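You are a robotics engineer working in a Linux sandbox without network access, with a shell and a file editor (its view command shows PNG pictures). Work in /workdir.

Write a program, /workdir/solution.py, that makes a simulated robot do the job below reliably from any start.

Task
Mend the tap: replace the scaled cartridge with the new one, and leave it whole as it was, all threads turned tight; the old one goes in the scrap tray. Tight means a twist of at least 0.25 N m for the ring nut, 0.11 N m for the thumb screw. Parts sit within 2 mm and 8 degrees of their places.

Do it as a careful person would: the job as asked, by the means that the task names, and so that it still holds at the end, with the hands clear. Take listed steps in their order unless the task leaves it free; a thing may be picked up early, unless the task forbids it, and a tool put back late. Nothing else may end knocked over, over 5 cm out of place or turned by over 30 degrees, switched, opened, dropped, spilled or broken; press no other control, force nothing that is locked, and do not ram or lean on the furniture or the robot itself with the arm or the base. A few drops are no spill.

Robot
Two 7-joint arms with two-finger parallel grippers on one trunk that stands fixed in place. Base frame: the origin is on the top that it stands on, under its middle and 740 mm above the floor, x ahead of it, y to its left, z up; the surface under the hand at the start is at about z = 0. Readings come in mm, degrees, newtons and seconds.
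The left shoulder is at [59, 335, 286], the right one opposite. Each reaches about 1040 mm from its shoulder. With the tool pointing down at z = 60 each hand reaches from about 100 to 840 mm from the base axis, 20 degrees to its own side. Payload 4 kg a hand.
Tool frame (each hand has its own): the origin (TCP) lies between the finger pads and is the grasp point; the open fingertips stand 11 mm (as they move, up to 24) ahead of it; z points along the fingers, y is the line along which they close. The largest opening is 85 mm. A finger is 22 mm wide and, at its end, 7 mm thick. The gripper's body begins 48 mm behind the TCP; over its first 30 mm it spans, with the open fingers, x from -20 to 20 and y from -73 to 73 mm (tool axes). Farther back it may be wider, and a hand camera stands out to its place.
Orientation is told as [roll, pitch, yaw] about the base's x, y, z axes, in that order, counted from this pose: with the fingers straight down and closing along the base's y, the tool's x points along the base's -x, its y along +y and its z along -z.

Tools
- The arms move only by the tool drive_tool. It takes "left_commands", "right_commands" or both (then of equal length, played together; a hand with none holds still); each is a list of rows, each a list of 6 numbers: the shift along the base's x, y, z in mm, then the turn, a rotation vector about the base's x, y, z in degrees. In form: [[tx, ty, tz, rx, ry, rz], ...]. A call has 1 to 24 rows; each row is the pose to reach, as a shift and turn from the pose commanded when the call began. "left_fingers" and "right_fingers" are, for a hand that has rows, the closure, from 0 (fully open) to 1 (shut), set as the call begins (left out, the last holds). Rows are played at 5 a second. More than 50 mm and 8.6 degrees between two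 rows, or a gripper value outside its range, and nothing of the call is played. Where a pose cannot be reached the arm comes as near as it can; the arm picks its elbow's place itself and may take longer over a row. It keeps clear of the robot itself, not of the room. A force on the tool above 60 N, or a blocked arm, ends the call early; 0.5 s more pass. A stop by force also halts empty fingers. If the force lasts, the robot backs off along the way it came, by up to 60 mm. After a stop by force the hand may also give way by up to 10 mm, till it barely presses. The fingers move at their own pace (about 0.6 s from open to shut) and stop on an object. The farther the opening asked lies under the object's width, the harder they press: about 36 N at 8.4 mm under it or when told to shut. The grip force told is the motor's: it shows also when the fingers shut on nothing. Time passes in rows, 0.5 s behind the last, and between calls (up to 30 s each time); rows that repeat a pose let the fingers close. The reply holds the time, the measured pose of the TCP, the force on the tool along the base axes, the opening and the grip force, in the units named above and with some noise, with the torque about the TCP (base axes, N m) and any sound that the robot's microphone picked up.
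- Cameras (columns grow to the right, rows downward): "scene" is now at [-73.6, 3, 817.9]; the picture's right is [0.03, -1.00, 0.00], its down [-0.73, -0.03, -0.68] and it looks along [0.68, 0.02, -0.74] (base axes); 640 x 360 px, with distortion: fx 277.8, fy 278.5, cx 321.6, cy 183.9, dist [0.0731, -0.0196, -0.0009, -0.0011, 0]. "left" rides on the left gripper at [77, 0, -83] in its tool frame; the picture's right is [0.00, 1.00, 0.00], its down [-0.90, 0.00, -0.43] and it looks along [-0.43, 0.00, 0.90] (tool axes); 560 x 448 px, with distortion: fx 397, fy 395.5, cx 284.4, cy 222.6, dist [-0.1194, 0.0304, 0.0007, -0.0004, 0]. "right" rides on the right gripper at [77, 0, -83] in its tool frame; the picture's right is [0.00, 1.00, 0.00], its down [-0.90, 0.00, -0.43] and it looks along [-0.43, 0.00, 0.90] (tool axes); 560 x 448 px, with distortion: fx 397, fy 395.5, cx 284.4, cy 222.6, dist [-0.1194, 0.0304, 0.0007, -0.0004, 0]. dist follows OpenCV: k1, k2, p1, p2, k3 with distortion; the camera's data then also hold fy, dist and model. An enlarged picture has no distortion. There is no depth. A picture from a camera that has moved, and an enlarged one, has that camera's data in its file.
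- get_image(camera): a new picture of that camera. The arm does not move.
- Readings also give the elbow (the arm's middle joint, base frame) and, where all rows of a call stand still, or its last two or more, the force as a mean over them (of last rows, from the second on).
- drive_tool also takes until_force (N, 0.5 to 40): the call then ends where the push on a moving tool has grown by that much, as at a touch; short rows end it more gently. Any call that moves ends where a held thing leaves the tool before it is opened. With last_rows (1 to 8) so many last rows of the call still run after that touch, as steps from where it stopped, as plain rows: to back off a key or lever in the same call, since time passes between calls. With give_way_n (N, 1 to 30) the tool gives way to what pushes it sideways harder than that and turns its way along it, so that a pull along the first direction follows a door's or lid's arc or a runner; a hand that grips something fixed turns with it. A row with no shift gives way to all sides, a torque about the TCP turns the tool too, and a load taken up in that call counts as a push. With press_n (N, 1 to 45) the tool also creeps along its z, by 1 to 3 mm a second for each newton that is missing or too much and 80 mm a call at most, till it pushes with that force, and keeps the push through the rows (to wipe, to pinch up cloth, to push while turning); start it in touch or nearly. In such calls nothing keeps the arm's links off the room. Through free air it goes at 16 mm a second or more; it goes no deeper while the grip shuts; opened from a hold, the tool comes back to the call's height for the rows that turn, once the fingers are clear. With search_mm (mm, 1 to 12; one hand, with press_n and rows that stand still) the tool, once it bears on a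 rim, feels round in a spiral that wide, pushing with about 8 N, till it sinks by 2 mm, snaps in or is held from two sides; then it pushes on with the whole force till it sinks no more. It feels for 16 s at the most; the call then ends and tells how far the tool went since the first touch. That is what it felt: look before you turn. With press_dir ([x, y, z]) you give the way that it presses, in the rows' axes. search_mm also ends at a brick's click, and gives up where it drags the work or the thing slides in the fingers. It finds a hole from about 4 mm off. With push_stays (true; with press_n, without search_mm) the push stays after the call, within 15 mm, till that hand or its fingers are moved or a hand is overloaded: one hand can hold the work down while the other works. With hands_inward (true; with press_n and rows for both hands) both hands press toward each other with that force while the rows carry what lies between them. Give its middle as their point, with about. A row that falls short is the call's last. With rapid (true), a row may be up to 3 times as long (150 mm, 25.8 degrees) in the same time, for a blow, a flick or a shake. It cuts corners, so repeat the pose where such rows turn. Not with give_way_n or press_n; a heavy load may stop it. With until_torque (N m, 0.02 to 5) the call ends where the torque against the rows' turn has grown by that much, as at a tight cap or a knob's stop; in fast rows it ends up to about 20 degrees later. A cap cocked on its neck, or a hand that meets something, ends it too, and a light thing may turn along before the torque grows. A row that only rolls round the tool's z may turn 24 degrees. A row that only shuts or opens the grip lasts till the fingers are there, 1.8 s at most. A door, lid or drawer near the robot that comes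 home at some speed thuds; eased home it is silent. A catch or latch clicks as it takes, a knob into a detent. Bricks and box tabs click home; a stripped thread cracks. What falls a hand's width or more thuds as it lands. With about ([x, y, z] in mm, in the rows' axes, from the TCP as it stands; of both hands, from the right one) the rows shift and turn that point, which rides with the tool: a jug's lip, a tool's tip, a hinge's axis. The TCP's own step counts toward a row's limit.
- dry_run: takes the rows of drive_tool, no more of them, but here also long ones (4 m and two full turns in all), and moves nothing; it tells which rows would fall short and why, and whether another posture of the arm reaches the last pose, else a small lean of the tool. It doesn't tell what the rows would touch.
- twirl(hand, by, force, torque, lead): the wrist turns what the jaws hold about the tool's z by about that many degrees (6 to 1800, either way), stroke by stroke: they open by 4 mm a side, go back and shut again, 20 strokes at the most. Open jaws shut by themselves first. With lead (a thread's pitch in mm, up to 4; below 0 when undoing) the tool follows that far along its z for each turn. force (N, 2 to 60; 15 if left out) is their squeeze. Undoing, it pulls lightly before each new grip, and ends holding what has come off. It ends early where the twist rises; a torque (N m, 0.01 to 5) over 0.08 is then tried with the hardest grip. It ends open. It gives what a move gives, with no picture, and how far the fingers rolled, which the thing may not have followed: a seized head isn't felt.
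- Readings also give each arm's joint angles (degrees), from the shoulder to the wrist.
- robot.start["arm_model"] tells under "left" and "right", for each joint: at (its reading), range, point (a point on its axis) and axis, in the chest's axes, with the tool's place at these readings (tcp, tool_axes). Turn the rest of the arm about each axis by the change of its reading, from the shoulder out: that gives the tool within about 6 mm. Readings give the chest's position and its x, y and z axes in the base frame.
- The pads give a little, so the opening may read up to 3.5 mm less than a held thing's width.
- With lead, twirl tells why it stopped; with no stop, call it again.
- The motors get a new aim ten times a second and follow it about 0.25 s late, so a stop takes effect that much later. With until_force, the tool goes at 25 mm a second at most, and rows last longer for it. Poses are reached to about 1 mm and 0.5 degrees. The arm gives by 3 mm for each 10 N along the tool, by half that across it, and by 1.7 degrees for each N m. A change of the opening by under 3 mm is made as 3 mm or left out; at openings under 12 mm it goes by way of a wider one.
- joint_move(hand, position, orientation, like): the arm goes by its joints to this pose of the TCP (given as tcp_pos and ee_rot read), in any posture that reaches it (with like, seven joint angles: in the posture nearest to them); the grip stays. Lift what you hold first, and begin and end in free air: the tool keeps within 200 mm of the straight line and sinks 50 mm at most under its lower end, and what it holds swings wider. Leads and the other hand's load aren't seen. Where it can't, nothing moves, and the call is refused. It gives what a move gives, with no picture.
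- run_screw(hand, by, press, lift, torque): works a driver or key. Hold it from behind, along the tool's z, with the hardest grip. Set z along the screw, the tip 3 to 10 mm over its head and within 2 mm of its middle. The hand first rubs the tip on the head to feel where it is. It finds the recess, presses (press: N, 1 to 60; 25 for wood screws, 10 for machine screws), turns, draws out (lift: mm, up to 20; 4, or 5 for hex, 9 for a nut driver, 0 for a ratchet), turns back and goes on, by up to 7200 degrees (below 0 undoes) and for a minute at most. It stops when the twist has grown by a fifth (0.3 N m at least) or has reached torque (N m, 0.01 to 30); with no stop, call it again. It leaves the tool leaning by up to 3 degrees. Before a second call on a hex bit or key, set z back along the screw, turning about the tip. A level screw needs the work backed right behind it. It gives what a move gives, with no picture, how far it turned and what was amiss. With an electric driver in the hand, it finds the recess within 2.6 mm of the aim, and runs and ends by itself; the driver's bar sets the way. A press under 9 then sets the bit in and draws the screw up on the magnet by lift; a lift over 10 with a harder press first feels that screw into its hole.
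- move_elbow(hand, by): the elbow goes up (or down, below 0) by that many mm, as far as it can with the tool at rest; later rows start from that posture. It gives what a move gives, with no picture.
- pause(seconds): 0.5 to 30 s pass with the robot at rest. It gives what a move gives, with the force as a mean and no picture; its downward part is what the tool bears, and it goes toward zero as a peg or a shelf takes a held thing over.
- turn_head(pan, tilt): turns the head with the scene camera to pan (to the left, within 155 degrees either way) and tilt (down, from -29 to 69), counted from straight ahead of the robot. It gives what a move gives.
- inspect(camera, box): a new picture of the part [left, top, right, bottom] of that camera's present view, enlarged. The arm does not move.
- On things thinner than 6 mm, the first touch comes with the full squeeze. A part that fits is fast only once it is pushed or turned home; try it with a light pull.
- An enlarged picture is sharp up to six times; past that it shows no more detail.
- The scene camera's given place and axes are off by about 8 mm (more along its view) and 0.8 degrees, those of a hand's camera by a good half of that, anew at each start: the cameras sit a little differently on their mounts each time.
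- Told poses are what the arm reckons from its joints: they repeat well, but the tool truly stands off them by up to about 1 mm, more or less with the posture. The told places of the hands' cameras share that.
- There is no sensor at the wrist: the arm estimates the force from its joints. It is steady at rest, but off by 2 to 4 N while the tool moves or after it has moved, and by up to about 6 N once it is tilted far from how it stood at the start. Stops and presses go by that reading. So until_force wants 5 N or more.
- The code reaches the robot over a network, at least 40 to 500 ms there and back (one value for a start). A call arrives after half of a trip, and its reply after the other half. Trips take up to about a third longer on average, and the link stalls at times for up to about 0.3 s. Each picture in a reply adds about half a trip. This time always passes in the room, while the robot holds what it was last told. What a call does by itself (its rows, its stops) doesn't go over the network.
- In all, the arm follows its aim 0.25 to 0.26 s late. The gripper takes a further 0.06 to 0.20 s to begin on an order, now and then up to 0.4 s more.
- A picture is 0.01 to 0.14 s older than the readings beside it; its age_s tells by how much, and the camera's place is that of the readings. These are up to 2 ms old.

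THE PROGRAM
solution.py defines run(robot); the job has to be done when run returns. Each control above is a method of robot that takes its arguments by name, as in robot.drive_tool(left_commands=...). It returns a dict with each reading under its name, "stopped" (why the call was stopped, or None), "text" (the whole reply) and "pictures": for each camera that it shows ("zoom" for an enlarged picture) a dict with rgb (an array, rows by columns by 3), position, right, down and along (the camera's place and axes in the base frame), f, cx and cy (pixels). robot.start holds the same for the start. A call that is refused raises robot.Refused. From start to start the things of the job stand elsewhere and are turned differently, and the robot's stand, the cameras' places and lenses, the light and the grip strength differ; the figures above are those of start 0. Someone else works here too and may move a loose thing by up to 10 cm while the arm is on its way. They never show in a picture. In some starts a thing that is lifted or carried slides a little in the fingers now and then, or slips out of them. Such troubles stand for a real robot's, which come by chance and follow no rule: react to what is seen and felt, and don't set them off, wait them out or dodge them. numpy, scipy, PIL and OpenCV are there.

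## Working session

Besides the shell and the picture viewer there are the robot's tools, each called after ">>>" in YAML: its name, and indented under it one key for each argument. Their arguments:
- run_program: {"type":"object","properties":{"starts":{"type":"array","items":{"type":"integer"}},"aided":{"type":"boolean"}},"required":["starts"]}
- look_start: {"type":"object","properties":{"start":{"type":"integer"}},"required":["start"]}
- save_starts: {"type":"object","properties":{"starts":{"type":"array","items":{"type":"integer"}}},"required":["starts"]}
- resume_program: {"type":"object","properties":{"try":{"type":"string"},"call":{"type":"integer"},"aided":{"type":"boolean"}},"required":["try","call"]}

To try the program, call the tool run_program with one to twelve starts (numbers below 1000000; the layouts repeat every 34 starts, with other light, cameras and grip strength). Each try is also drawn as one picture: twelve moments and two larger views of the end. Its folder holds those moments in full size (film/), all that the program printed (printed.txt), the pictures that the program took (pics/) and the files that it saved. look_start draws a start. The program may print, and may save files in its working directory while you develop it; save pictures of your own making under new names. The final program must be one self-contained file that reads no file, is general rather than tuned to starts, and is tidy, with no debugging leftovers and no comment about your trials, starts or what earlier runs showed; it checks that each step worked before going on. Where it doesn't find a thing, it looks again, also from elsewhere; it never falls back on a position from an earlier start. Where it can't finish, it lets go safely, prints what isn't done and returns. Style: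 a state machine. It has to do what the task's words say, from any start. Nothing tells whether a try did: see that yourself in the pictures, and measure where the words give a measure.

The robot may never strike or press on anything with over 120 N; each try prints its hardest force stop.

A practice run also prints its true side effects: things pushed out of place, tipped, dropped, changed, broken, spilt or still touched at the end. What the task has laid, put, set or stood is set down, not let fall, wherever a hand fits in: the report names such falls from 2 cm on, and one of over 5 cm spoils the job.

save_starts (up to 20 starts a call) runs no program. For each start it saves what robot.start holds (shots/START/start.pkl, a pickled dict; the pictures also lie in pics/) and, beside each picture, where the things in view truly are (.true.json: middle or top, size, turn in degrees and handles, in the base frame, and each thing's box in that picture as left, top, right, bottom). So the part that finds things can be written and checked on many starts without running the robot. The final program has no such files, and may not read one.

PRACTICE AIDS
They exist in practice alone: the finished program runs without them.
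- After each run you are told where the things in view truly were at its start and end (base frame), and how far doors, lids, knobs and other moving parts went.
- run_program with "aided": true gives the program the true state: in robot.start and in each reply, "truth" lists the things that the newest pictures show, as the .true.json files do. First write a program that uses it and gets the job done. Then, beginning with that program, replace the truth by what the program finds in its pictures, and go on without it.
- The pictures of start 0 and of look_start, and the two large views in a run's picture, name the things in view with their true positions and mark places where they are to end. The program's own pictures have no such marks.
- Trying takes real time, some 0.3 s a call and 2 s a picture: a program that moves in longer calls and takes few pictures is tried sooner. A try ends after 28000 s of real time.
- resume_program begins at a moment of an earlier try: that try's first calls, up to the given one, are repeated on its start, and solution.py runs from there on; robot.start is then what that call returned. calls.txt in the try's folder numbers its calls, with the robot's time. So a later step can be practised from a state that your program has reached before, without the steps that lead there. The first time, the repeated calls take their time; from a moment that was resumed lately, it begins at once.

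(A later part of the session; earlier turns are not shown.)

```bash
cd /workdir; ls -d runs/*; cat runs/017_start2/printed.txt | sed 's/ j \[[^]]*\]//; s/stopped in row .* hand): the force on the tool changed.*as muc/TOUCH/' | cut -c1-150
```

```text
runs/002_start1
runs/004_start30
runs/005_start0
runs/006_start0
runs/007_start0
runs/008_start0
runs/009_start0
runs/010_start0
runs/011_start0
runs/012_start0
runs/013_start0
runs/014_start0
runs/015_start0
runs/016_start2
runs/017_start12
runs/017_start2
runs/017_start26
runs/017_start3
yaw -180.0
cal          t 25 p [380.3, 250.3, 225.4] r [0.0, -0.2, -180.0] F [-1.6, 0.3, 0.7] w 85.3 g 0.2   
mid -194.8
height 181 180.896 180.896 [-2.5, 0.4, 5.5]
undo         t 43 p [379.9, 249.8, 193.6] r [0.3, 0.0, -94.3] F [-1.0, 1.1, -0.5] w 20.0 g 39.1   
[-0.05, -0.18, -0.15]
undo         t 53 p [379.9, 249.5, 193.9] r [0.3, -0.2, -94.9] F [-2.7, -0.9, 2.0] w 20.0 g 38.6   
[0.07, -0.43, 0.08]
undo         t 63 p [379.9, 249.7, 194.5] r [0.5, 0.0, -94.6] F [-2.1, 0.4, 0.8] w 20.0 g 38.8   
[-0.06, -0.43, 0.01]
undo         t 73 p [379.8, 248.9, 193.8] r [0.2, 0.0, -94.8] F [-0.3, -0.6, 0.7] w 19.5 g 39.1   
[-0.28, -0.11, 0.18]
undo         t 83 p [379.7, 249.1, 194.1] r [0.3, -0.1, -94.7] F [-2.2, 0.2, 0.5] w 19.5 g 39.1   
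[-0.36, -0.43, 0.07]
undo         t 93 p [379.8, 249.7, 193.6] r [0.3, 0.0, -94.9] F [-0.1, -0.8, -0.1] w 19.5 g 38.8   
[-0.22, -0.23, 0.16]
undo         t 102 p [379.9, 249.6, 193.8] r [0.2, -0.1, -94.7] F [-1.9, -0.5, 1.4] w 19.5 g 38.8   
[-0.26, -0.17, 0.07]
undo         t 112 p [379.8, 249.6, 193.5] r [-0.2, 0.3, -94.6] F [-2.1, -0.4, 2.2] w 20.0 g 38.8   
[-0.13, -0.39, 0.08]
try          t 114 p [379.5, 249.8, 198.4] r [-0.1, 0.3, -94.6] F [-1.3, 1.8, -2.2] w 20.0 g 38.8   
rest         t 116 p [379.9, 249.2, 193.8] r [-0.1, 0.2, -94.6] F [-1.7, 1.9, 0.4] w 20.0 g 38.9 TOUCHh  
handle       t 124 p [380.0, 250.2, 174.2] r [0.3, 0.0, -179.9] F [-0.4, -1.3, 0.7] w 38.0 g 38.2   
lifted       t 127 p [380.4, 250.5, 199.9] r [0.1, 0.0, -179.9] F [0.1, 0.7, -2.8] w 38.0 g 38.4   
   held ([346.0, 251.0, 211.0], -90.0, 3)
   held ([237.0, 120.0, 37.0], -90.0, 3)
park handle  t 135 p [270.4, 119.7, 26.1] r [0.1, -0.1, -179.9] F [0.3, 0.2, 1.9] w 38.0 g 37.9 TOUCH  
   parked [270. 120.   0.] ([238.0, 120.0, 13.0], -90.0, 0)
dome         t 150 p [379.7, 249.7, 164.8] r [0.0, -0.1, -179.8] F [-2.0, 1.1, -0.9] w 50.7 g 38.3  heard: pop 
   held ([380.0, 250.0, 215.0], -90.0, 0)
   held ([220.0, 30.0, 40.0], -90.0, 0)
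park dome    t 159 p [220.3, 29.6, 26.0] r [-0.2, -0.1, -179.8] F [-1.3, 1.4, 2.5] w 50.7 g 38.4 TOUCH  
   parked [220.  30.   0.] ([220.0, 30.0, 15.0], -90.0, 0)
height 138 138.04000000000002 138.04000000000002 [-4.1, -0.4, 9.6]
undo         t 183 p [380.0, 250.0, 144.5] r [0.1, 0.1, -94.7] F [-2.2, 1.0, 3.2] w 43.9 g 39.0   
[0.02, -0.18, 0.08]
undo         t 193 p [379.9, 249.7, 144.4] r [0.3, 0.0, -94.6] F [-5.6, 3.1, -0.4] w 43.9 g 39.2   
[0.2, -0.47, -0.08]
undo         t 203 p [380.0, 249.3, 144.5] r [0.3, -0.1, -94.7] F [-4.4, 2.7, 0.6] w 43.9 g 39.2   
[-0.01, -0.31, 0.0]
undo         t 213 p [379.8, 249.4, 143.7] r [0.1, 0.1, -94.5] F [-1.6, 4.2, 0.7] w 43.7 g 38.2   
[-0.1, -0.17, 0.07]
undo         t 223 p [380.0, 249.2, 144.0] r [0.0, 0.0, -94.9] F [-1.0, -0.3, 0.2] w 43.2 g 37.4   
[-0.13, -0.22, 0.2]
undo         t 232 p [380.4, 249.6, 144.0] r [0.0, 0.0, -94.7] F [-2.7, -1.9, 1.5] w 43.7 g 38.7   
[0.15, -0.47, 0.15]
try          t 234 p [379.2, 249.8, 149.2] r [0.0, 0.0, -94.8] F [-1.1, -0.4, -1.9] w 43.7 g 38.9   
   held ([380.0, 251.0, 214.0], -57.0, 0)
   held ([260.0, 530.0, 40.0], -57.0, 0)
park nut     t 248 p [259.3, 529.9, 21.8] r [0.0, 0.0, -179.8] F [-1.6, 0.3, 1.5] w 43.7 g 38.5 TOUCH  
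   parked [260. 530.   0.] ([261.0, 530.0, 10.0], -57.0, 0)
old          t 265 p [380.3, 250.4, 188.2] r [-0.1, 0.0, -179.9] F [-1.8, -1.0, -2.0] w 20.8 g 39.1   
old          t 268 p [380.3, 250.0, 224.6] r [0.0, -0.1, -179.9] F [-2.1, -0.7, -1.8] w 20.8 g 38.9   
   held ([380.0, 250.0, 195.0], -90.0, 0)
tray [350. -40.   0.] [350.0, -40.0, 4.0]
tray         t 276 p [349.7, -39.8, 69.7] r [0.0, -0.1, 179.7] F [-1.2, 0.0, 0.8] w 20.8 g 38.6 TOUCH  
   scrap ([350.0, -40.0, 40.0], -90.0, 0)
   look [230. 345.   0.] ([230.0, 345.0, 36.0], -113.0, 0) 
pick new     t 294 p [234.7, 345.9, 64.9] r [0.1, -14.0, -176.7] F [-2.2, -0.8, 0.5] w 20.8 g 38.9   
   held ([229.0, 346.0, 76.0], -113.0, 1)
   held ([376.0, 248.0, 196.0], -90.0, 1)
new touch    t 304 p [384.1, 251.7, 184.3] r [0.1, -13.8, -153.7] F [-1.3, -0.2, 0.9] w 20.8 g 38.8 TOUCH  
press        t 306 p [384.6, 251.6, 162.9] r [-0.1, -13.8, -153.6] F [-2.7, 1.4, 14.0] w 20.8 g 38.7   
press        t 308 p [385.1, 251.5, 156.7] r [-0.2, -13.8, -153.6] F [-7.3, 2.8, 41.6] w 20.8 g 39.0   
   seated ([381.0, 249.0, 129.0], -90.0, 0)
   look [260. 530.   0.] ([261.0, 530.0, 10.0], -57.0, 0) 
pick nut     t 323 p [260.6, 529.5, 25.3] r [0.2, -0.1, 180.0] F [-1.5, -0.2, 2.2] w 43.7 g 38.6   
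   held ([260.0, 530.0, 50.0], -57.0, 0)
   held ([380.0, 250.0, 209.0], -57.0, 0)
nut touch    t 335 p [380.1, 249.9, 152.4] r [-0.2, 0.1, -180.0] F [-1.1, -0.4, -0.9] w 43.7 g 38.9 TOUCH  
tighten      t 345 p [379.9, 249.6, 143.2] r [-0.1, -0.1, 65.0] F [-1.7, -1.6, 1.6] w 43.7 g 38.4   
[-0.24, -0.05, -0.1]
    ([380.0, 250.0, 132.0], 102.0, 0)
tighten      t 355 p [379.4, 249.0, 143.4] r [0.0, 0.1, 64.9] F [-5.4, -1.7, 2.5] w 43.7 g 38.4   
[-0.13, -0.22, -0.13]
tighten      t 366 p [379.6, 249.3, 143.1] r [-0.1, 0.1, 65.0] F [-1.7, -2.8, 1.0] w 43.9 g 38.6   
[-0.12, -0.06, -0.09]
tighten      t 376 p [379.5, 248.9, 143.0] r [-0.1, 0.2, 64.9] F [-4.3, -3.8, -0.1] w 43.9 g 38.9   
[0.22, 0.1, 0.11]
    ([380.0, 250.0, 130.0], -139.0, 0)
tighten      t 387 p [379.3, 248.9, 143.3] r [-0.1, 0.3, 64.9] F [-4.9, -3.9, 0.2] w 43.9 g 38.4   
[-0.35, -0.7, 0.11]
    ([380.0, 250.0, 129.0], 20.0, 0)
tighten      t 398 p [379.9, 250.1, 143.3] r [-0.1, -0.1, 65.5] F [-2.2, 1.0, 3.8] w 43.7 g 37.5   
[-0.09, -0.13, 0.24]
    ([380.0, 250.0, 129.0], -58.0, 0)
tighten      t 409 p [380.0, 249.9, 143.6] r [-0.2, 0.1, 65.4] F [-3.1, 0.6, 3.7] w 43.7 g 38.8   
[0.07, -0.07, 0.39]
    ([380.0, 250.0, 129.0], -59.0, 0)
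twirl        t 434 p [380.2, 249.6, 144.3] r [0.0, -0.1, 174.9] F [-2.1, -0.8, -0.4] w 65.3 g 0.1 the twist at the wrist rose to the torque asked for 
    ([380.0, 250.0, 129.0], -60.0, 0)
height 138 137.74 137.74 [-3.3, 0.8, 8.8]
   seated ([380.0, 250.0, 129.0], -60.0, 0)
SHORT        t 446 p [230.5, 44.6, 225.1] r [0.0, -0.1, 180.0] F [-0.9, 0.9, -0.3] w 28.1 g 0.0   
head pan, tilt: [10.9, 59.1]
SHORT        t 446 p [230.7, 44.8, 224.1] r [0.0, -0.1, -180.0] F [-1.6, -0.3, 0.6] w 28.1 g 0.2   
head pan, tilt: [10.9, 59.1]
   look [220.  30.   0.] ([220.0, 30.0, 15.0], -90.0, 0) 
SHORT        t 448 p [230.6, 45.0, 222.7] r [0.2, 0.0, -179.7] F [-1.0, 1.2, 0.2] w 75.1 g 0.0   
head pan, tilt: [10.9, 59.1]
SHORT        t 449 p [230.6, 45.0, 221.7] r [0.3, 0.0, -179.7] F [-1.8, 1.1, 0.3] w 75.1 g 0.0   
head pan, tilt: [10.9, 59.1]
SHORT        t 449 p [231.9, 44.2, 221.8] r [0.2, 0.0, -179.7] F [-3.0, 1.3, 0.2] w 75.1 g 0.0   
head pan, tilt: [10.9, 59.1]
Traceback (most recent call last):
  File "solution.py", line 194, in run
    p,y,_=fetch('dome cover','dome',ds,51,26)
          ~~~~~^^^^^^^^^^^^^^^^^^^^^^^^^^^^^^
  File "solution.py", line 146, in fetch
    h.move(at(c,z)+np.tan(np.radians(lean))*unit(y)*18,y,lean,step=5,until_force=15); h.grip(0); h.show('pick '+tag)
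    ~~~~~~^^^^^^^^^^^^^^^^^^^^^^^^^^^^^^^^^^^^^^^^^^^^^^^^^^^^^^^^^^^^^^^^^^^^^^^^^^
  File "solution.py", line 63, in move
    o=s.drive(poses[i:i+24],width,**k); width=None
  File "solution.py", line 34, in drive
    o=s.call('drive_tool',**{s.side+'_commands':rows},**k)
  File "solution.py", line 28, in call
    s.state=o=getattr(s.robot,name)(**k)
              ~~~~~~~~~~~~~~~~~~~~~^^^^^
Refused: row 1 steps farther than a row can; nothing moved
```

```bash
cd /workdir; cat > lg.sh <<'E'
sed 's/stopped in row .* hand): the force on the tool changed.*as mu/TOUCH/; s/, / /g' "$1" | cut -c1-${2:-170}
E
echo START2; grep -o '^[a-z ]*t [0-9]* \|j \[[^]]*\]' runs/017_start2/printed.txt | paste - - | awk 'NR%3==0' | tr -d ',' | tr '\n' ';'; echo; echo START12; sh lg.sh runs/017_start12/printed.txt | grep -v '^undo\|^\[\|^tighten\|^    (' | head -52 | sed 's/ j \[[^]]*\]//'; echo START3;  sh lg.sh runs/017_start3/printed.txt | grep  '^dome\|^old\|^try'
```

```text
START2
j [75 42 98 119 -43 73 -45]	undo         t 53 ;j [75 42 98 119 -44 74 -45]	undo         t 83 ;j [75 42 98 119 -44 74 -45]	undo         t 112 ;j [75 42 98 118 -43 74 -45]	handle       t 124 ;j [81 41 51 136 -66 34 24]	dome         t 150 ;undo         t 183 	j [71 46 92 123 -51 69 -39];undo         t 213 	j [71 47 92 123 -51 69 -39];try          t 234 	j [71 46 92 123 -50 69 -40];old          t 268 	j [77 23 84 115 -26 65 18];new touch    t 304 	j [149 -27 132 109 12 63 -48];pick nut     t 323 	j [117 -33 163 137 41 14 8];tighten      t 355 	j [142 -69 74 123 64 91 27];tighten      t 387 	j [142 -70 74 123 64 92 26];twirl        t 434 	j [138 -42 98 123 49 61 -61];j [176 -30 94 115 33 66 -96]	j [176 -30 94 115 33 66 -96];
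START12
yaw -90.0
cal          t 22 p [499.8 29.8 225.5] r [0.2 0.0 -90.2] F [-1.8 0.2 -0.3] w 85.1 g 0.0   
mid -131.6
height 181 181.49599999999998 181.49599999999998 [-2.3 -1.3 8.3]
try          t 113 p [499.6 29.9 199.1] r [0.1 0.0 -31.9] F [0.5 -1.2 -2.0] w 19.6 g 31.3   
rest         t 115 p [500.3 29.5 193.8] r [0.1 0.1 -31.9] F [-1.3 0.4 -0.3] w 19.6 g 30.8 TOUCHc  
handle       t 122 p [499.8 30.1 175.1] r [0.1 0.0 -90.2] F [1.8 0.4 1.3] w 38.1 g 31.0   
lifted       t 124 p [499.8 30.1 200.1] r [0.0 0.0 -90.2] F [-0.7 0.3 -2.7] w 38.1 g 31.1   
   held ([500.0 -3.0 210.0] 0.0 4)
   held ([369.0 -114.0 36.0] 0.0 4)
park handle  t 132 p [370.3 -79.5 27.0] r [-0.1 0.0 -90.2] F [-0.8 0.8 1.5] w 38.1 g 30.3 TOUCH  
   parked [370. -80.   0.] ([370.0 -112.0 13.0] 0.0 0)
dome         t 147 p [499.5 30.4 164.9] r [-0.3 0.0 -89.9] F [-1.4 0.4 -2.5] w 50.7 g 30.8  heard: pop 
   held ([500.0 30.0 214.0] 0.0 0)
   held ([610.0 -100.0 40.0] 6.0 0)
park dome    t 156 p [610.3 -100.1 25.3] r [0.1 -0.1 -89.9] F [-1.2 -0.2 1.7] w 50.3 g 29.6 TOUCH  
   parked [ 610. -100.    0.] ([610.0 -100.0 15.0] 6.0 0)
height 138 138.34 138.24 [-3.9 -2.0 9.0]
try          t 234 p [500.4 30.3 148.9] r [0.2 0.1 -31.8] F [-1.0 0.9 -2.5] w 43.7 g 30.5   
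   held ([500.0 30.0 215.0] 64.0 0)
   held ([459.0 -150.0 41.0] 64.0 0)
park nut     t 247 p [460.7 -150.0 22.3] r [0.0 0.0 -90.1] F [-1.5 -0.7 0.9] w 43.7 g 31.0 TOUCH  
   parked [ 460. -150.    0.] ([457.0 -148.0 10.0] 63.0 0)
old          t 263 p [500.2 29.8 183.4] r [0.0 0.0 -90.1] F [-0.7 -0.3 -9.9] w 20.7 g 30.0   
old          t 266 p [500.3 30.2 225.4] r [0.0 0.0 -90.1] F [-1.1 0.0 -2.4] w 20.7 g 30.6   
   held ([500.0 30.0 196.0] 0.0 0)
tray [790.   0.   0.] [790.0 0.0 4.0]
tray         t 276 p [791.0 -9.2 67.0] r [0.0 21.5 -155.3] F [-1.6 0.0 0.7] w 20.7 g 31.0 TOUCH  
   scrap ([820.0 4.0 39.0] -65.0 13)
   look [ 225. -174.    0.] ([225.0 -174.0 36.0] -175.0 0) 
pick new     t 294 p [225.5 -173.9 65.0] r [-0.1 -2.6 -135.8] F [-1.1 0.3 0.6] w 20.7 g 30.6   
   held ([225.0 -173.0 76.0] -175.0 1)
   held ([500.0 31.0 195.0] -179.0 1)
new touch    t 304 p [500.2 29.8 184.8] r [0.2 -2.7 -140.8] F [-1.8 -0.5 0.6] w 20.7 g 30.7 TOUCH  
press        t 306 p [500.5 30.7 164.4] r [0.3 -2.3 -141.0] F [-3.9 -1.9 17.9] w 20.7 g 31.3   
press        t 308 p [501.0 30.5 157.0] r [0.6 -1.9 -141.1] F [-8.7 -6.9 40.8] w 20.7 g 30.6   
   seated ([501.0 30.0 129.0] -179.0 1)
   look [ 460. -150.    0.] ([457.0 -148.0 10.0] 63.0 0) 
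pick nut     t 325 p [457.5 -148.2 24.8] r [-0.1 -0.1 -90.3] F [-1.7 0.8 0.2] w 0.0 g 23.8   
   held ([505.0 -201.0 10.0] 63.0 0)
   held ([505.0 -201.0 10.0] 63.0 0)
SHORT        t 332 p [494.6 221.4 199.3] r [0.3 0.1 -90.1] F [-1.3 -0.2 -2.1] w 0.0 g 24.1   
head pan tilt: [-5.6 55.3]
SHORT        t 336 p [493.1 232.5 178.6] r [0.4 0.5 -90.1] F [-1.3 -0.9 -0.7] w 0.0 g 24.4   
head pan tilt: [-5.6 55.3]
SHORT        t 337 p [492.6 236.4 171.6] r [0.4 0.6 -90.1] F [-1.1 0.5 -0.8] w 0.0 g 23.9   
head pan tilt: [-5.6 55.3]
nut touch    t 337 p [492.6 236.4 171.6] r [0.4 0.6 -90.1] F [-1.1 0.5 -0.8] w 0.0 g 23.9   
twirl        t 428 p [500.4 30.4 142.9] r [-0.2 -0.2 -101.3] F [-2.4 -0.9 -1.0] w 55.1 g 0.0 the twist at the wrist rose to the torque asked for 
height 138 133.34 131.04000000000002 [-1.3 -0.7 7.0]
   seated ([505.0 -201.0 10.0] 63.0 0)
   look [ 610. -100.    0.] ([610.0 -100.0 15.0] 6.0 0) 
START3
try          t 133 p [599.8 30.0 198.5] r [0.1 0.1 -44.2] F [-3.5 1.7 -1.9] w 20.0 g 32.9 j [19 60 -52 42 43 91 85]   
dome         t 174 p [600.3 30.5 165.6] r [-0.1 -0.2 -90.0] F [-0.9 1.7 -1.5] w 50.8 g 32.5 j [20 60 -44 45 37 85 40]  heard: pop 
try          t 276 p [599.1 30.3 146.9] r [0.0 0.0 -44.1] F [-2.8 3.7 -3.6] w 43.6 g 32.9 j [17 63 -54 48 47 85 82]   
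old          t 310 p [599.5 29.5 165.4] r [-0.8 0.0 -90.0] F [2.7 2.6 -17.0] w 20.8 g 33.1 j [20 61 -46 44 39 86 40]   
old          t 314 p [599.5 28.7 170.0] r [-2.9 -0.8 -90.1] F [0.7 1.6 -4.8] w 21.2 g 32.2 j [21 62 -45 39 37 90 42] stopped in row 15 (right hand): the arm was blocked; 
```

```bash
cd /workdir; ls; ls runs; wc -l *.py; cat aided.py
```

```text
aided.py
base.py
e1.py
e10.py
e11.py
e12.py
e2.py
e3.py
e4.py
e5.py
e6.py
e7.py
e8.py
e9.py
lg.sh
mont.py
my
pics
rect.py
runs
shots
solution.py
start0
tab.py
util.py
002_start1
004_start30
005_start0
006_start0
007_start0
008_start0
009_start0
010_start0
011_start0
012_start0
013_start0
014_start0
015_start0
016_start2
017_start12
017_start2
017_start26
017_start3
  205 aided.py
   62 base.py
   22 e1.py
   13 e10.py
   31 e11.py
   16 e12.py
   21 e2.py
   12 e3.py
   28 e4.py
   29 e5.py
   29 e6.py
   43 e7.py
   11 e8.py
   38 e9.py
   15 mont.py
   15 rect.py
  205 solution.py
    9 tab.py
   20 util.py
  824 total
import numpy as np, pickle
from scipy.spatial.transform import Rotation
DOWN=np.diag([-1.,1,-1]); UP=np.array([0,0,1.])
def rotation(yaw,lean=0.): return Rotation.from_euler('yz',[lean,yaw],degrees=True).as_matrix()@DOWN
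def wrap(a,p=360.): return (a+p/2)%p-p/2
def heading(v): return np.degrees(np.arctan2(v[1],v[0]))
def unit(a): return np.array([np.cos(np.radians(a)),np.sin(np.radians(a)),0.])
def tip(w): return np.interp(w,[0,25,40,55,70,85],[24.3,24,22.8,20.1,16.3,11])
def at(p,z): return np.array([p[0],p[1],z],float)
def proj(p,X):
    d=np.asarray(X,float)-p['position']; x=d@p['right']/(d@p['along']); y=d@p['down']/(d@p['along'])
    k=p['dist']; r=x*x+y*y; s=1+k[0]*r+k[1]*r*r
    return np.array([p['f']*x*s+p['cx'],p['fy']*y*s+p['cy']])
class Slip(Exception): pass
class Hand:
    def __init__(s,robot,side):
        s.robot=robot; s.side=side; s.sign=1 if side=='left' else -1; s.state=robot.start
        s.aim=s.pos; s.aim_rot=s.rot; s.shoulder=np.array([60,335.*s.sign,286]); s.n=0
    def read(s,k): return s.state[s.side+'_'+k]
    pos=property(lambda s:np.array(s.read('tcp_pos'),float))
    rot=property(lambda s:Rotation.from_euler('xyz',s.read('ee_rot'),degrees=True).as_matrix()@DOWN)
    yaw=property(lambda s:s.read('ee_rot')[2]); lean=property(lambda s:s.read('ee_rot')[1])
    width=property(lambda s:s.read('grip_width'))
    def show(s,tag):
        l=s.state; t=l['text']
        print(f"{tag:12} t {l['clock']:.0f} p {s.read('tcp_pos')} r {s.read('ee_rot')} F {s.read('wrist_force')} w {s.width} g {s.read('grasp_force')} j {[round(v) for v in s.read('joint angles')]}", (l['stopped'] or '')[:70], 'heard'+t.split('heard')[1][:20] if 'heard' in t else '', l.get('fingers rolled',''))
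    def call(s,name,**k):
        s.state=o=getattr(s.robot,name)(**k)
        if name!='drive_tool': s.aim=s.pos; s.aim_rot=s.rot
        return o
    def drive(s,poses,width=None,**k):
        rows=[[*map(float,p-s.aim),*map(float,Rotation.from_matrix(R@s.aim_rot.T).as_rotvec(degrees=True))] for p,R in poses]
        if width is not None: k[s.side+'_fingers']=float(np.clip(1-width/85,0,1))
        o=s.call('drive_tool',**{s.side+'_commands':rows},**k)
        load=np.linalg.norm(s.read('wrist_force'))>6
        if o['stopped'] or 'press_n' in k or 'out of reach' in o['text']:
            s.aim=s.pos-(0.3*s.read('wrist_force')[2]*UP if load else 0); s.aim_rot=s.rot
            if 'out of reach' in o['text']: s.show('SHORT'); print(o['text'].split('\n')[-1])
        else:
            s.aim,s.aim_rot=poses[-1]
            if not load:
                s.aim=s.aim+0.3*(s.pos-s.aim)
                s.aim_rot=Rotation.from_rotvec(0.3*Rotation.from_matrix(s.rot@s.aim_rot.T).as_rotvec()).as_matrix()@s.aim_rot
        if o['stopped'] and 'as much as was asked' not in o['stopped']:
            s.show('STOP'); print(o['stopped'])
            if 'left the tool' in o['stopped']: raise Slip
        return o
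    def wrist(s,p,yaw):
        now=s.read('joint angles')[6]
        return wrap(now-s.sign*(yaw-s.yaw-wrap(heading(p-s.shoulder)-heading(s.pos-s.shoulder))))
    def move(s,p=None,yaw=None,lean=0.,step=40,width=None,**k):
        p0=s.aim; p=p0 if p is None else np.asarray(p,float); y0=s.yaw; l0=s.lean
        if yaw is None: turn=0
        else:
            turn=wrap(yaw-y0)
            if abs(turn)>20:
                j=s.read('joint angles')[6]-s.sign*(turn-wrap(heading(p-s.shoulder)-heading(s.pos-s.shoulder)))
                turn+=s.sign*(j-wrap(j))
        n=max(1,int(np.ceil(max(np.linalg.norm(p-p0)/step,np.hypot(turn,lean-l0)/7.5))))
        poses=[(p0+(p-p0)*f,rotation(y0+turn*f,l0+(lean-l0)*f)) for f in np.arange(1,n+1)/n]
        poses.append(poses[-1])
        for i in range(0,len(poses),24):
            o=s.drive(poses[i:i+24],width,**k); width=None
            if o['stopped']: break
        return o
    def grip(s,w): return s.drive([(s.aim,s.aim_rot)]*4,w)
    def roll(s,turn,width,sink=0.,**k):
        n=int(np.ceil(abs(turn)/23)); p=s.aim-sink*UP; R=s.aim_rot
        poses=[(s.aim,R)]*4+[(p,R)]+[(p,Rotation.from_euler('z',turn*i/n,degrees=True).as_matrix()@R) for i in range(1,n+1)]
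        return s.drive(poses,width,**k)
    def press(s,f,rows=6,**k): return s.drive([(s.aim,s.aim_rot)]*rows,press_n=f,**k)
    def shot(s,tag,X=None,half=45,cam=None):
        cam=cam or s.side
        o=s.robot.get_image(camera=cam); p=o['pictures'][cam]; T={t['name']:t for t in o.get('truth',[])}
        rec=dict(full=p,truth=T,pos=s.pos,rot=s.rot,width=s.width,side=s.side,tag=tag)
        if X is not None:
            X=T[X]['centre'] if isinstance(X,str) and X in T else X
            if not isinstance(X,str):
                u=proj(p,X); r=half*p['f']/((np.array(X)-p['position'])@p['along'])
                box=[max(0,u[0]-1.25*r),max(0,u[1]-r),min(560,u[0]+1.25*r),min(448,u[1]+r)]
                if box[2]>box[0]+20 and box[3]>box[1]+20: rec['zoom']=s.robot.inspect(camera=cam,box=[int(v) for v in box])['pictures']['zoom']
        s.n+=1; pickle.dump(rec,open(f'd{s.n:03d}_{tag}.pkl','wb'))
        return T
def brief(t): return (t['centre'],t['yaw'],t['tilt']) if t else None
def run(robot):
    T={t['name']:t for t in robot.start['truth']}
    tap=at(T['dome cover']['centre'],0); ty=T['mixer handle']['yaw']; spout=ty-90
    h=Hand(robot,'left' if tap[1]>100 else 'right'); other=Hand(robot,'right' if h.side=='left' else 'left')
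    other.move([300,other.sign*max(330,other.sign*tap[1]+330),420],other.yaw)
    def best(p,yaws): return min(yaws,key=lambda y:abs(h.wrist(p,y)))
    def hop(p,yaw,z=240,lean=0):
        if h.pos[2]<z-5: h.move(at(h.aim,z),h.yaw,h.lean)
        h.move(at(p,z),yaw,lean)
    y0=best(tap,[spout,spout+180]); print('yaw',y0)
    hop(tap,y0,280); h.grip(85); h.shot('scene',cam='scene')
    for d,z in ((0,280),(100,230),(-100,230),(0,225)):
        h.move(at(tap,z),y0+d); h.shot('cal',at(tap,32),85)
    h.show('cal')
    def tilt_ok(t): return t and t['tilt']<15
    spots=[]
    things=[(at(T['new cartridge']['centre'],0),95),(at(T['cartridge holder']['centre'],0),110),(at(T['scrap']['top'],0),140),(tap,170),(tap+90*unit(spout),95)]
    def spot(lever=False):
        C=[tap+[i,j,0] for i in range(-400,401,10) for j in range(-400,401,10)]
        C=[c for c in C if 275<np.linalg.norm((c-h.shoulder)[:2])<620 and c[0]>150 and (c-tap)@unit(spout)>0 and all(np.linalg.norm(c-q)>r and (not lever or np.linalg.norm(c+70*unit(spout)-q)>r-30) for q,r in things)]
        c=min(C,key=lambda c:np.linalg.norm(c-tap)); things.append((c,100))
        if lever: things.append((c+70*unit(spout),80))
        return c
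    def park(name,tag,z,lever=False):
        assert abs(h.width-dict(handle=38,dome=51,nut=44)[tag])<2
        c=spot(lever); h.move(at(tap,225),y0); print('   held',brief(h.shot(tag+'_out',name).get(name)))
        hop(c,y0,225); h.move(at(c,z+25),y0); print('   held',brief(h.shot(tag+'_low').get(name)))
        h.move(at(c,z-12),y0,step=2,until_force=6); h.show('park '+tag); h.grip(h.width+22); h.move(at(c,140),y0)
        print('   parked',c,brief(h.shot(tag+'_parked',name,65 if lever else 45).get(name)))
        hop(tap,y0,225)
        return c
    ymid=h.yaw+h.sign*h.read('joint angles')[6]; print('mid',ymid)
    def undo(name,w,z,turns):
        h.move(at(tap,z),ymid-100)
        for k in range(14):
            h.roll(200,0); h.show('undo'); print(h.read('torque'))
            if (k+1)*200>=turns*360:
                o=h.move(at(tap,z+6),step=1.5,until_force=8); h.show('try')
                if not o['stopped']: return
                h.move(at(tap,z))
            h.roll(-200,w+10); h.move(at(tap,z),ymid-100)
        raise Slip
    def fetch(name,tag,c,w,z,yaw=None):
        hop(c,y0,225)
        for k in range(3):
            h.move(at(c,150),y0); t=h.shot(tag+'_look',name,65 if tag=='handle' else 45).get(name)
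            if t is None: t=h.shot('scene',cam='scene').get(name)
            p=at(t['centre'],0)-(33.5*unit(t['yaw']-90) if tag=='handle' else 0)
            print('   look',c,brief(t),'MOVED' if np.linalg.norm(p-c)>5 else '')
            near=np.linalg.norm(p-c)<10; c=p
            if near: break
        if not tilt_ok(t): raise Slip
        y=y0 if tag not in('handle','new') else best(c,[t['yaw']-90,t['yaw']+90])
        lean=0
        if tag=='new':
            rad=heading(c-h.shoulder); d=np.linalg.norm((c-h.shoulder)[:2]); lean=np.degrees(np.arcsin(max(0,245-d)/309))
            if lean>0:
                y=best(c,[rad,rad+180]); lean*=np.cos(np.radians(y-rad))
            elif np.linalg.norm(c-tap)<170:
                v=c-tap-np.clip((c-tap)@unit(spout),0,110)*unit(spout); y=heading(v)+180
        h.move(at(c,170),y,lean,width=w+24); h.move(at(c,z+25)-h.rot[:,2]*0,y,lean)
        h.move(at(c,z)+np.tan(np.radians(lean))*unit(y)*18,y,lean,step=5,until_force=15); h.grip(0); h.show('pick '+tag)
        h.move(at(h.aim,z+40),y,lean); print('   held',brief(h.shot(tag+'_up',name).get(name)))
        yt=y0 if tag not in('handle','new') else best(tap,[y-t['yaw']+ty+k for k in ((0,) if tag=='handle' else (0,180))])
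        hop(tap,yt,225,lean); t=h.shot(tag+'_over',name).get(name); print('   held',brief(t))
        p=at(t['centre'],0)-(33.5*unit(t['yaw']-90) if tag=='handle' else 0)
        off=at(h.pos,0)-p
        if np.linalg.norm(off)<1.2: off*=0
        return tap+off,yt,lean
    def tight(name,w,z,turns,torque):
        h.grip(w+10); h.move(at(tap,z),ymid+100)
        for k in range(int(turns*360/200)+2):
            h.roll(-200,0,1.); h.show('tighten'); print(h.read('torque'))
            h.roll(200,w+10); h.move(at(tap,z),ymid+100)
            if k>=int(turns*360/200)-2 or k==0: print('   ',brief(h.shot('turn').get(name)))
        h.move(at(tap,z),ymid+30)
        o=h.call('twirl',hand=h.side,by=120,force=36,lead=0,torque=torque); h.show('twirl'); print('   ',brief(h.shot('turn').get(name)))
    def height(w,z):
        h.move(at(tap,z+tip(w)+6),y0); h.grip(w); h.move(at(tap,z+tip(w)-4),y0,step=1.5,until_force=5); a=h.pos[2]; h.press(8,4); print('height',z,a-tip(w),h.pos[2]-tip(w),h.read('wrist_force'))
        h.move(at(tap,z+tip(w)+8),y0)
    try:
        height(8,181); h.grip(34); undo('thumb screw',20,193.5,4.2)
        h.move(at(tap,190),h.yaw,step=1,until_force=5); h.show('rest'); h.grip(60); h.move(at(tap,205),y0)
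        h.move(at(tap,174.5),y0); h.grip(0); h.show('handle')
        h.move(at(tap,200),y0,step=3); h.show('lifted')
        hs=park('mixer handle','handle',26,True); h.shot('tap_dome',at(tap,146))
        h.grip(75); h.move(at(tap,141.5),y0); h.grip(0); h.move(at(tap,165),y0,step=1.5,until_force=40); h.show('dome')
        ds=park('dome cover','dome',26); h.shot('tap_nut',at(tap,140))
        height(28,138); h.grip(60); undo('ring nut',44,143.5,3.2); h.move(at(tap,200),h.yaw,step=5)
        ns=park('ring nut','nut',26); h.shot('tap_old',at(tap,140))
        h.grip(45); h.move(at(tap,158),y0); h.grip(0); h.move(at(tap,185),y0,step=1.5,until_force=40); h.show('old'); h.move(at(tap,225),y0,step=3); h.show('old')
        t=h.shot('old_out','scaled cartridge'); print('   held',brief(t.get('scaled cartridge')))
        t=h.shot('scene',cam='scene'); tray=at(t['scrap']['top'],0); print('tray',tray,T['scrap']['top'])
        d=np.linalg.norm((tray-h.shoulder)[:2]); lean=0; y=y0; goal=tray
        if d>700:
            rad=heading(tray-h.shoulder); lean=-np.degrees(np.arcsin((d+22-690)/370)); y=rad; goal=tray+22*unit(t['scrap']['yaw'])
            if abs(h.wrist(tray,rad+180))<abs(h.wrist(tray,rad)): y=rad+180; lean=-lean
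        R=rotation(y,lean); p=at(goal,4+15*abs(np.sin(np.radians(lean))))-R[:,2]*64
        h.move(at((p+tap)/2,225),y,lean); h.move(p+[0,0,60],y,lean); h.move(p+[0,0,15],y,lean); h.shot('tray_low')
        h.move(p-[0,0,10],y,lean,step=2,until_force=6); h.show('tray'); h.grip(40); h.move(h.aim-R[:,2]*50+[0,0,50],y,lean)
        print('   scrap',brief(h.shot('tray_done').get('scaled cartridge')))
        h.move(at((p+tap)/2,225),y,lean); hop(tap,y0,225); h.shot('tap_bore',at(tap,130))
        p,y,lean=fetch('new cartridge','new',at(T['new cartridge']['centre'],0),21,65)
        h.move(at(p,206),y,lean); h.move(at(p,175),y,lean,step=2,until_force=6); h.show('new touch')
        h.press(30,8,press_dir=[0,0,-1]); h.show('press'); h.press(42,8,press_dir=[0,0,-1]); h.show('press'); h.move(h.pos,y,lean); h.grip(45); hop(tap,y0,225)
        print('   seated',brief(h.shot('tap_new',at(tap,140)).get('new cartridge')))
        p,y,_=fetch('ring nut','nut',ns,44,26)
        h.move(at(p,195),y); h.move(at(p,140),y,step=2,until_force=6); h.show('nut touch'); tight('ring nut',44,144,3,.35); height(28,138); hop(tap,y0,225)
        print('   seated',brief(h.shot('tap_nut',at(tap,140)).get('ring nut')))
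        p,y,_=fetch('dome cover','dome',ds,51,26)
        h.move(at(p,195),y); h.move(at(p,138),y,step=2,until_force=6); h.show('dome touch'); h.grip(70); h.move(at(tap,180),y); h.grip(25)
        h.move(at(tap,160),y,step=1.5,until_force=6); h.show('dome top')
        for f in (20,32,45):
            o=h.press(f); h.show(f'press {f}')
            if 'heard' in o['text']: break
        hop(tap,y0,225); print('   seated',brief(h.shot('tap_dome',at(tap,146)).get('dome cover')))
        p,y,_=fetch('mixer handle','handle',hs,38,26)
        h.move(at(p,198),y); h.move(at(p,170),y,step=1.5,until_force=6); h.show('handle touch'); h.grip(60); h.move(at(tap,196),y); h.grip(36)
        tight('thumb screw',20,194,4,.15); height(8,181); hop(tap,y0,260); t=h.shot('tap_end',at(tap,170),65); print('   end',[brief(t.get(n)) for n in ('thumb screw','mixer handle','dome cover')])
    except (Slip,AssertionError):
        h.call('pause',seconds=2); t=h.shot('dropped'); t.update(h.shot('scene',cam='scene')); print({k:brief(v) for k,v in t.items() if 'centre' in v})
```

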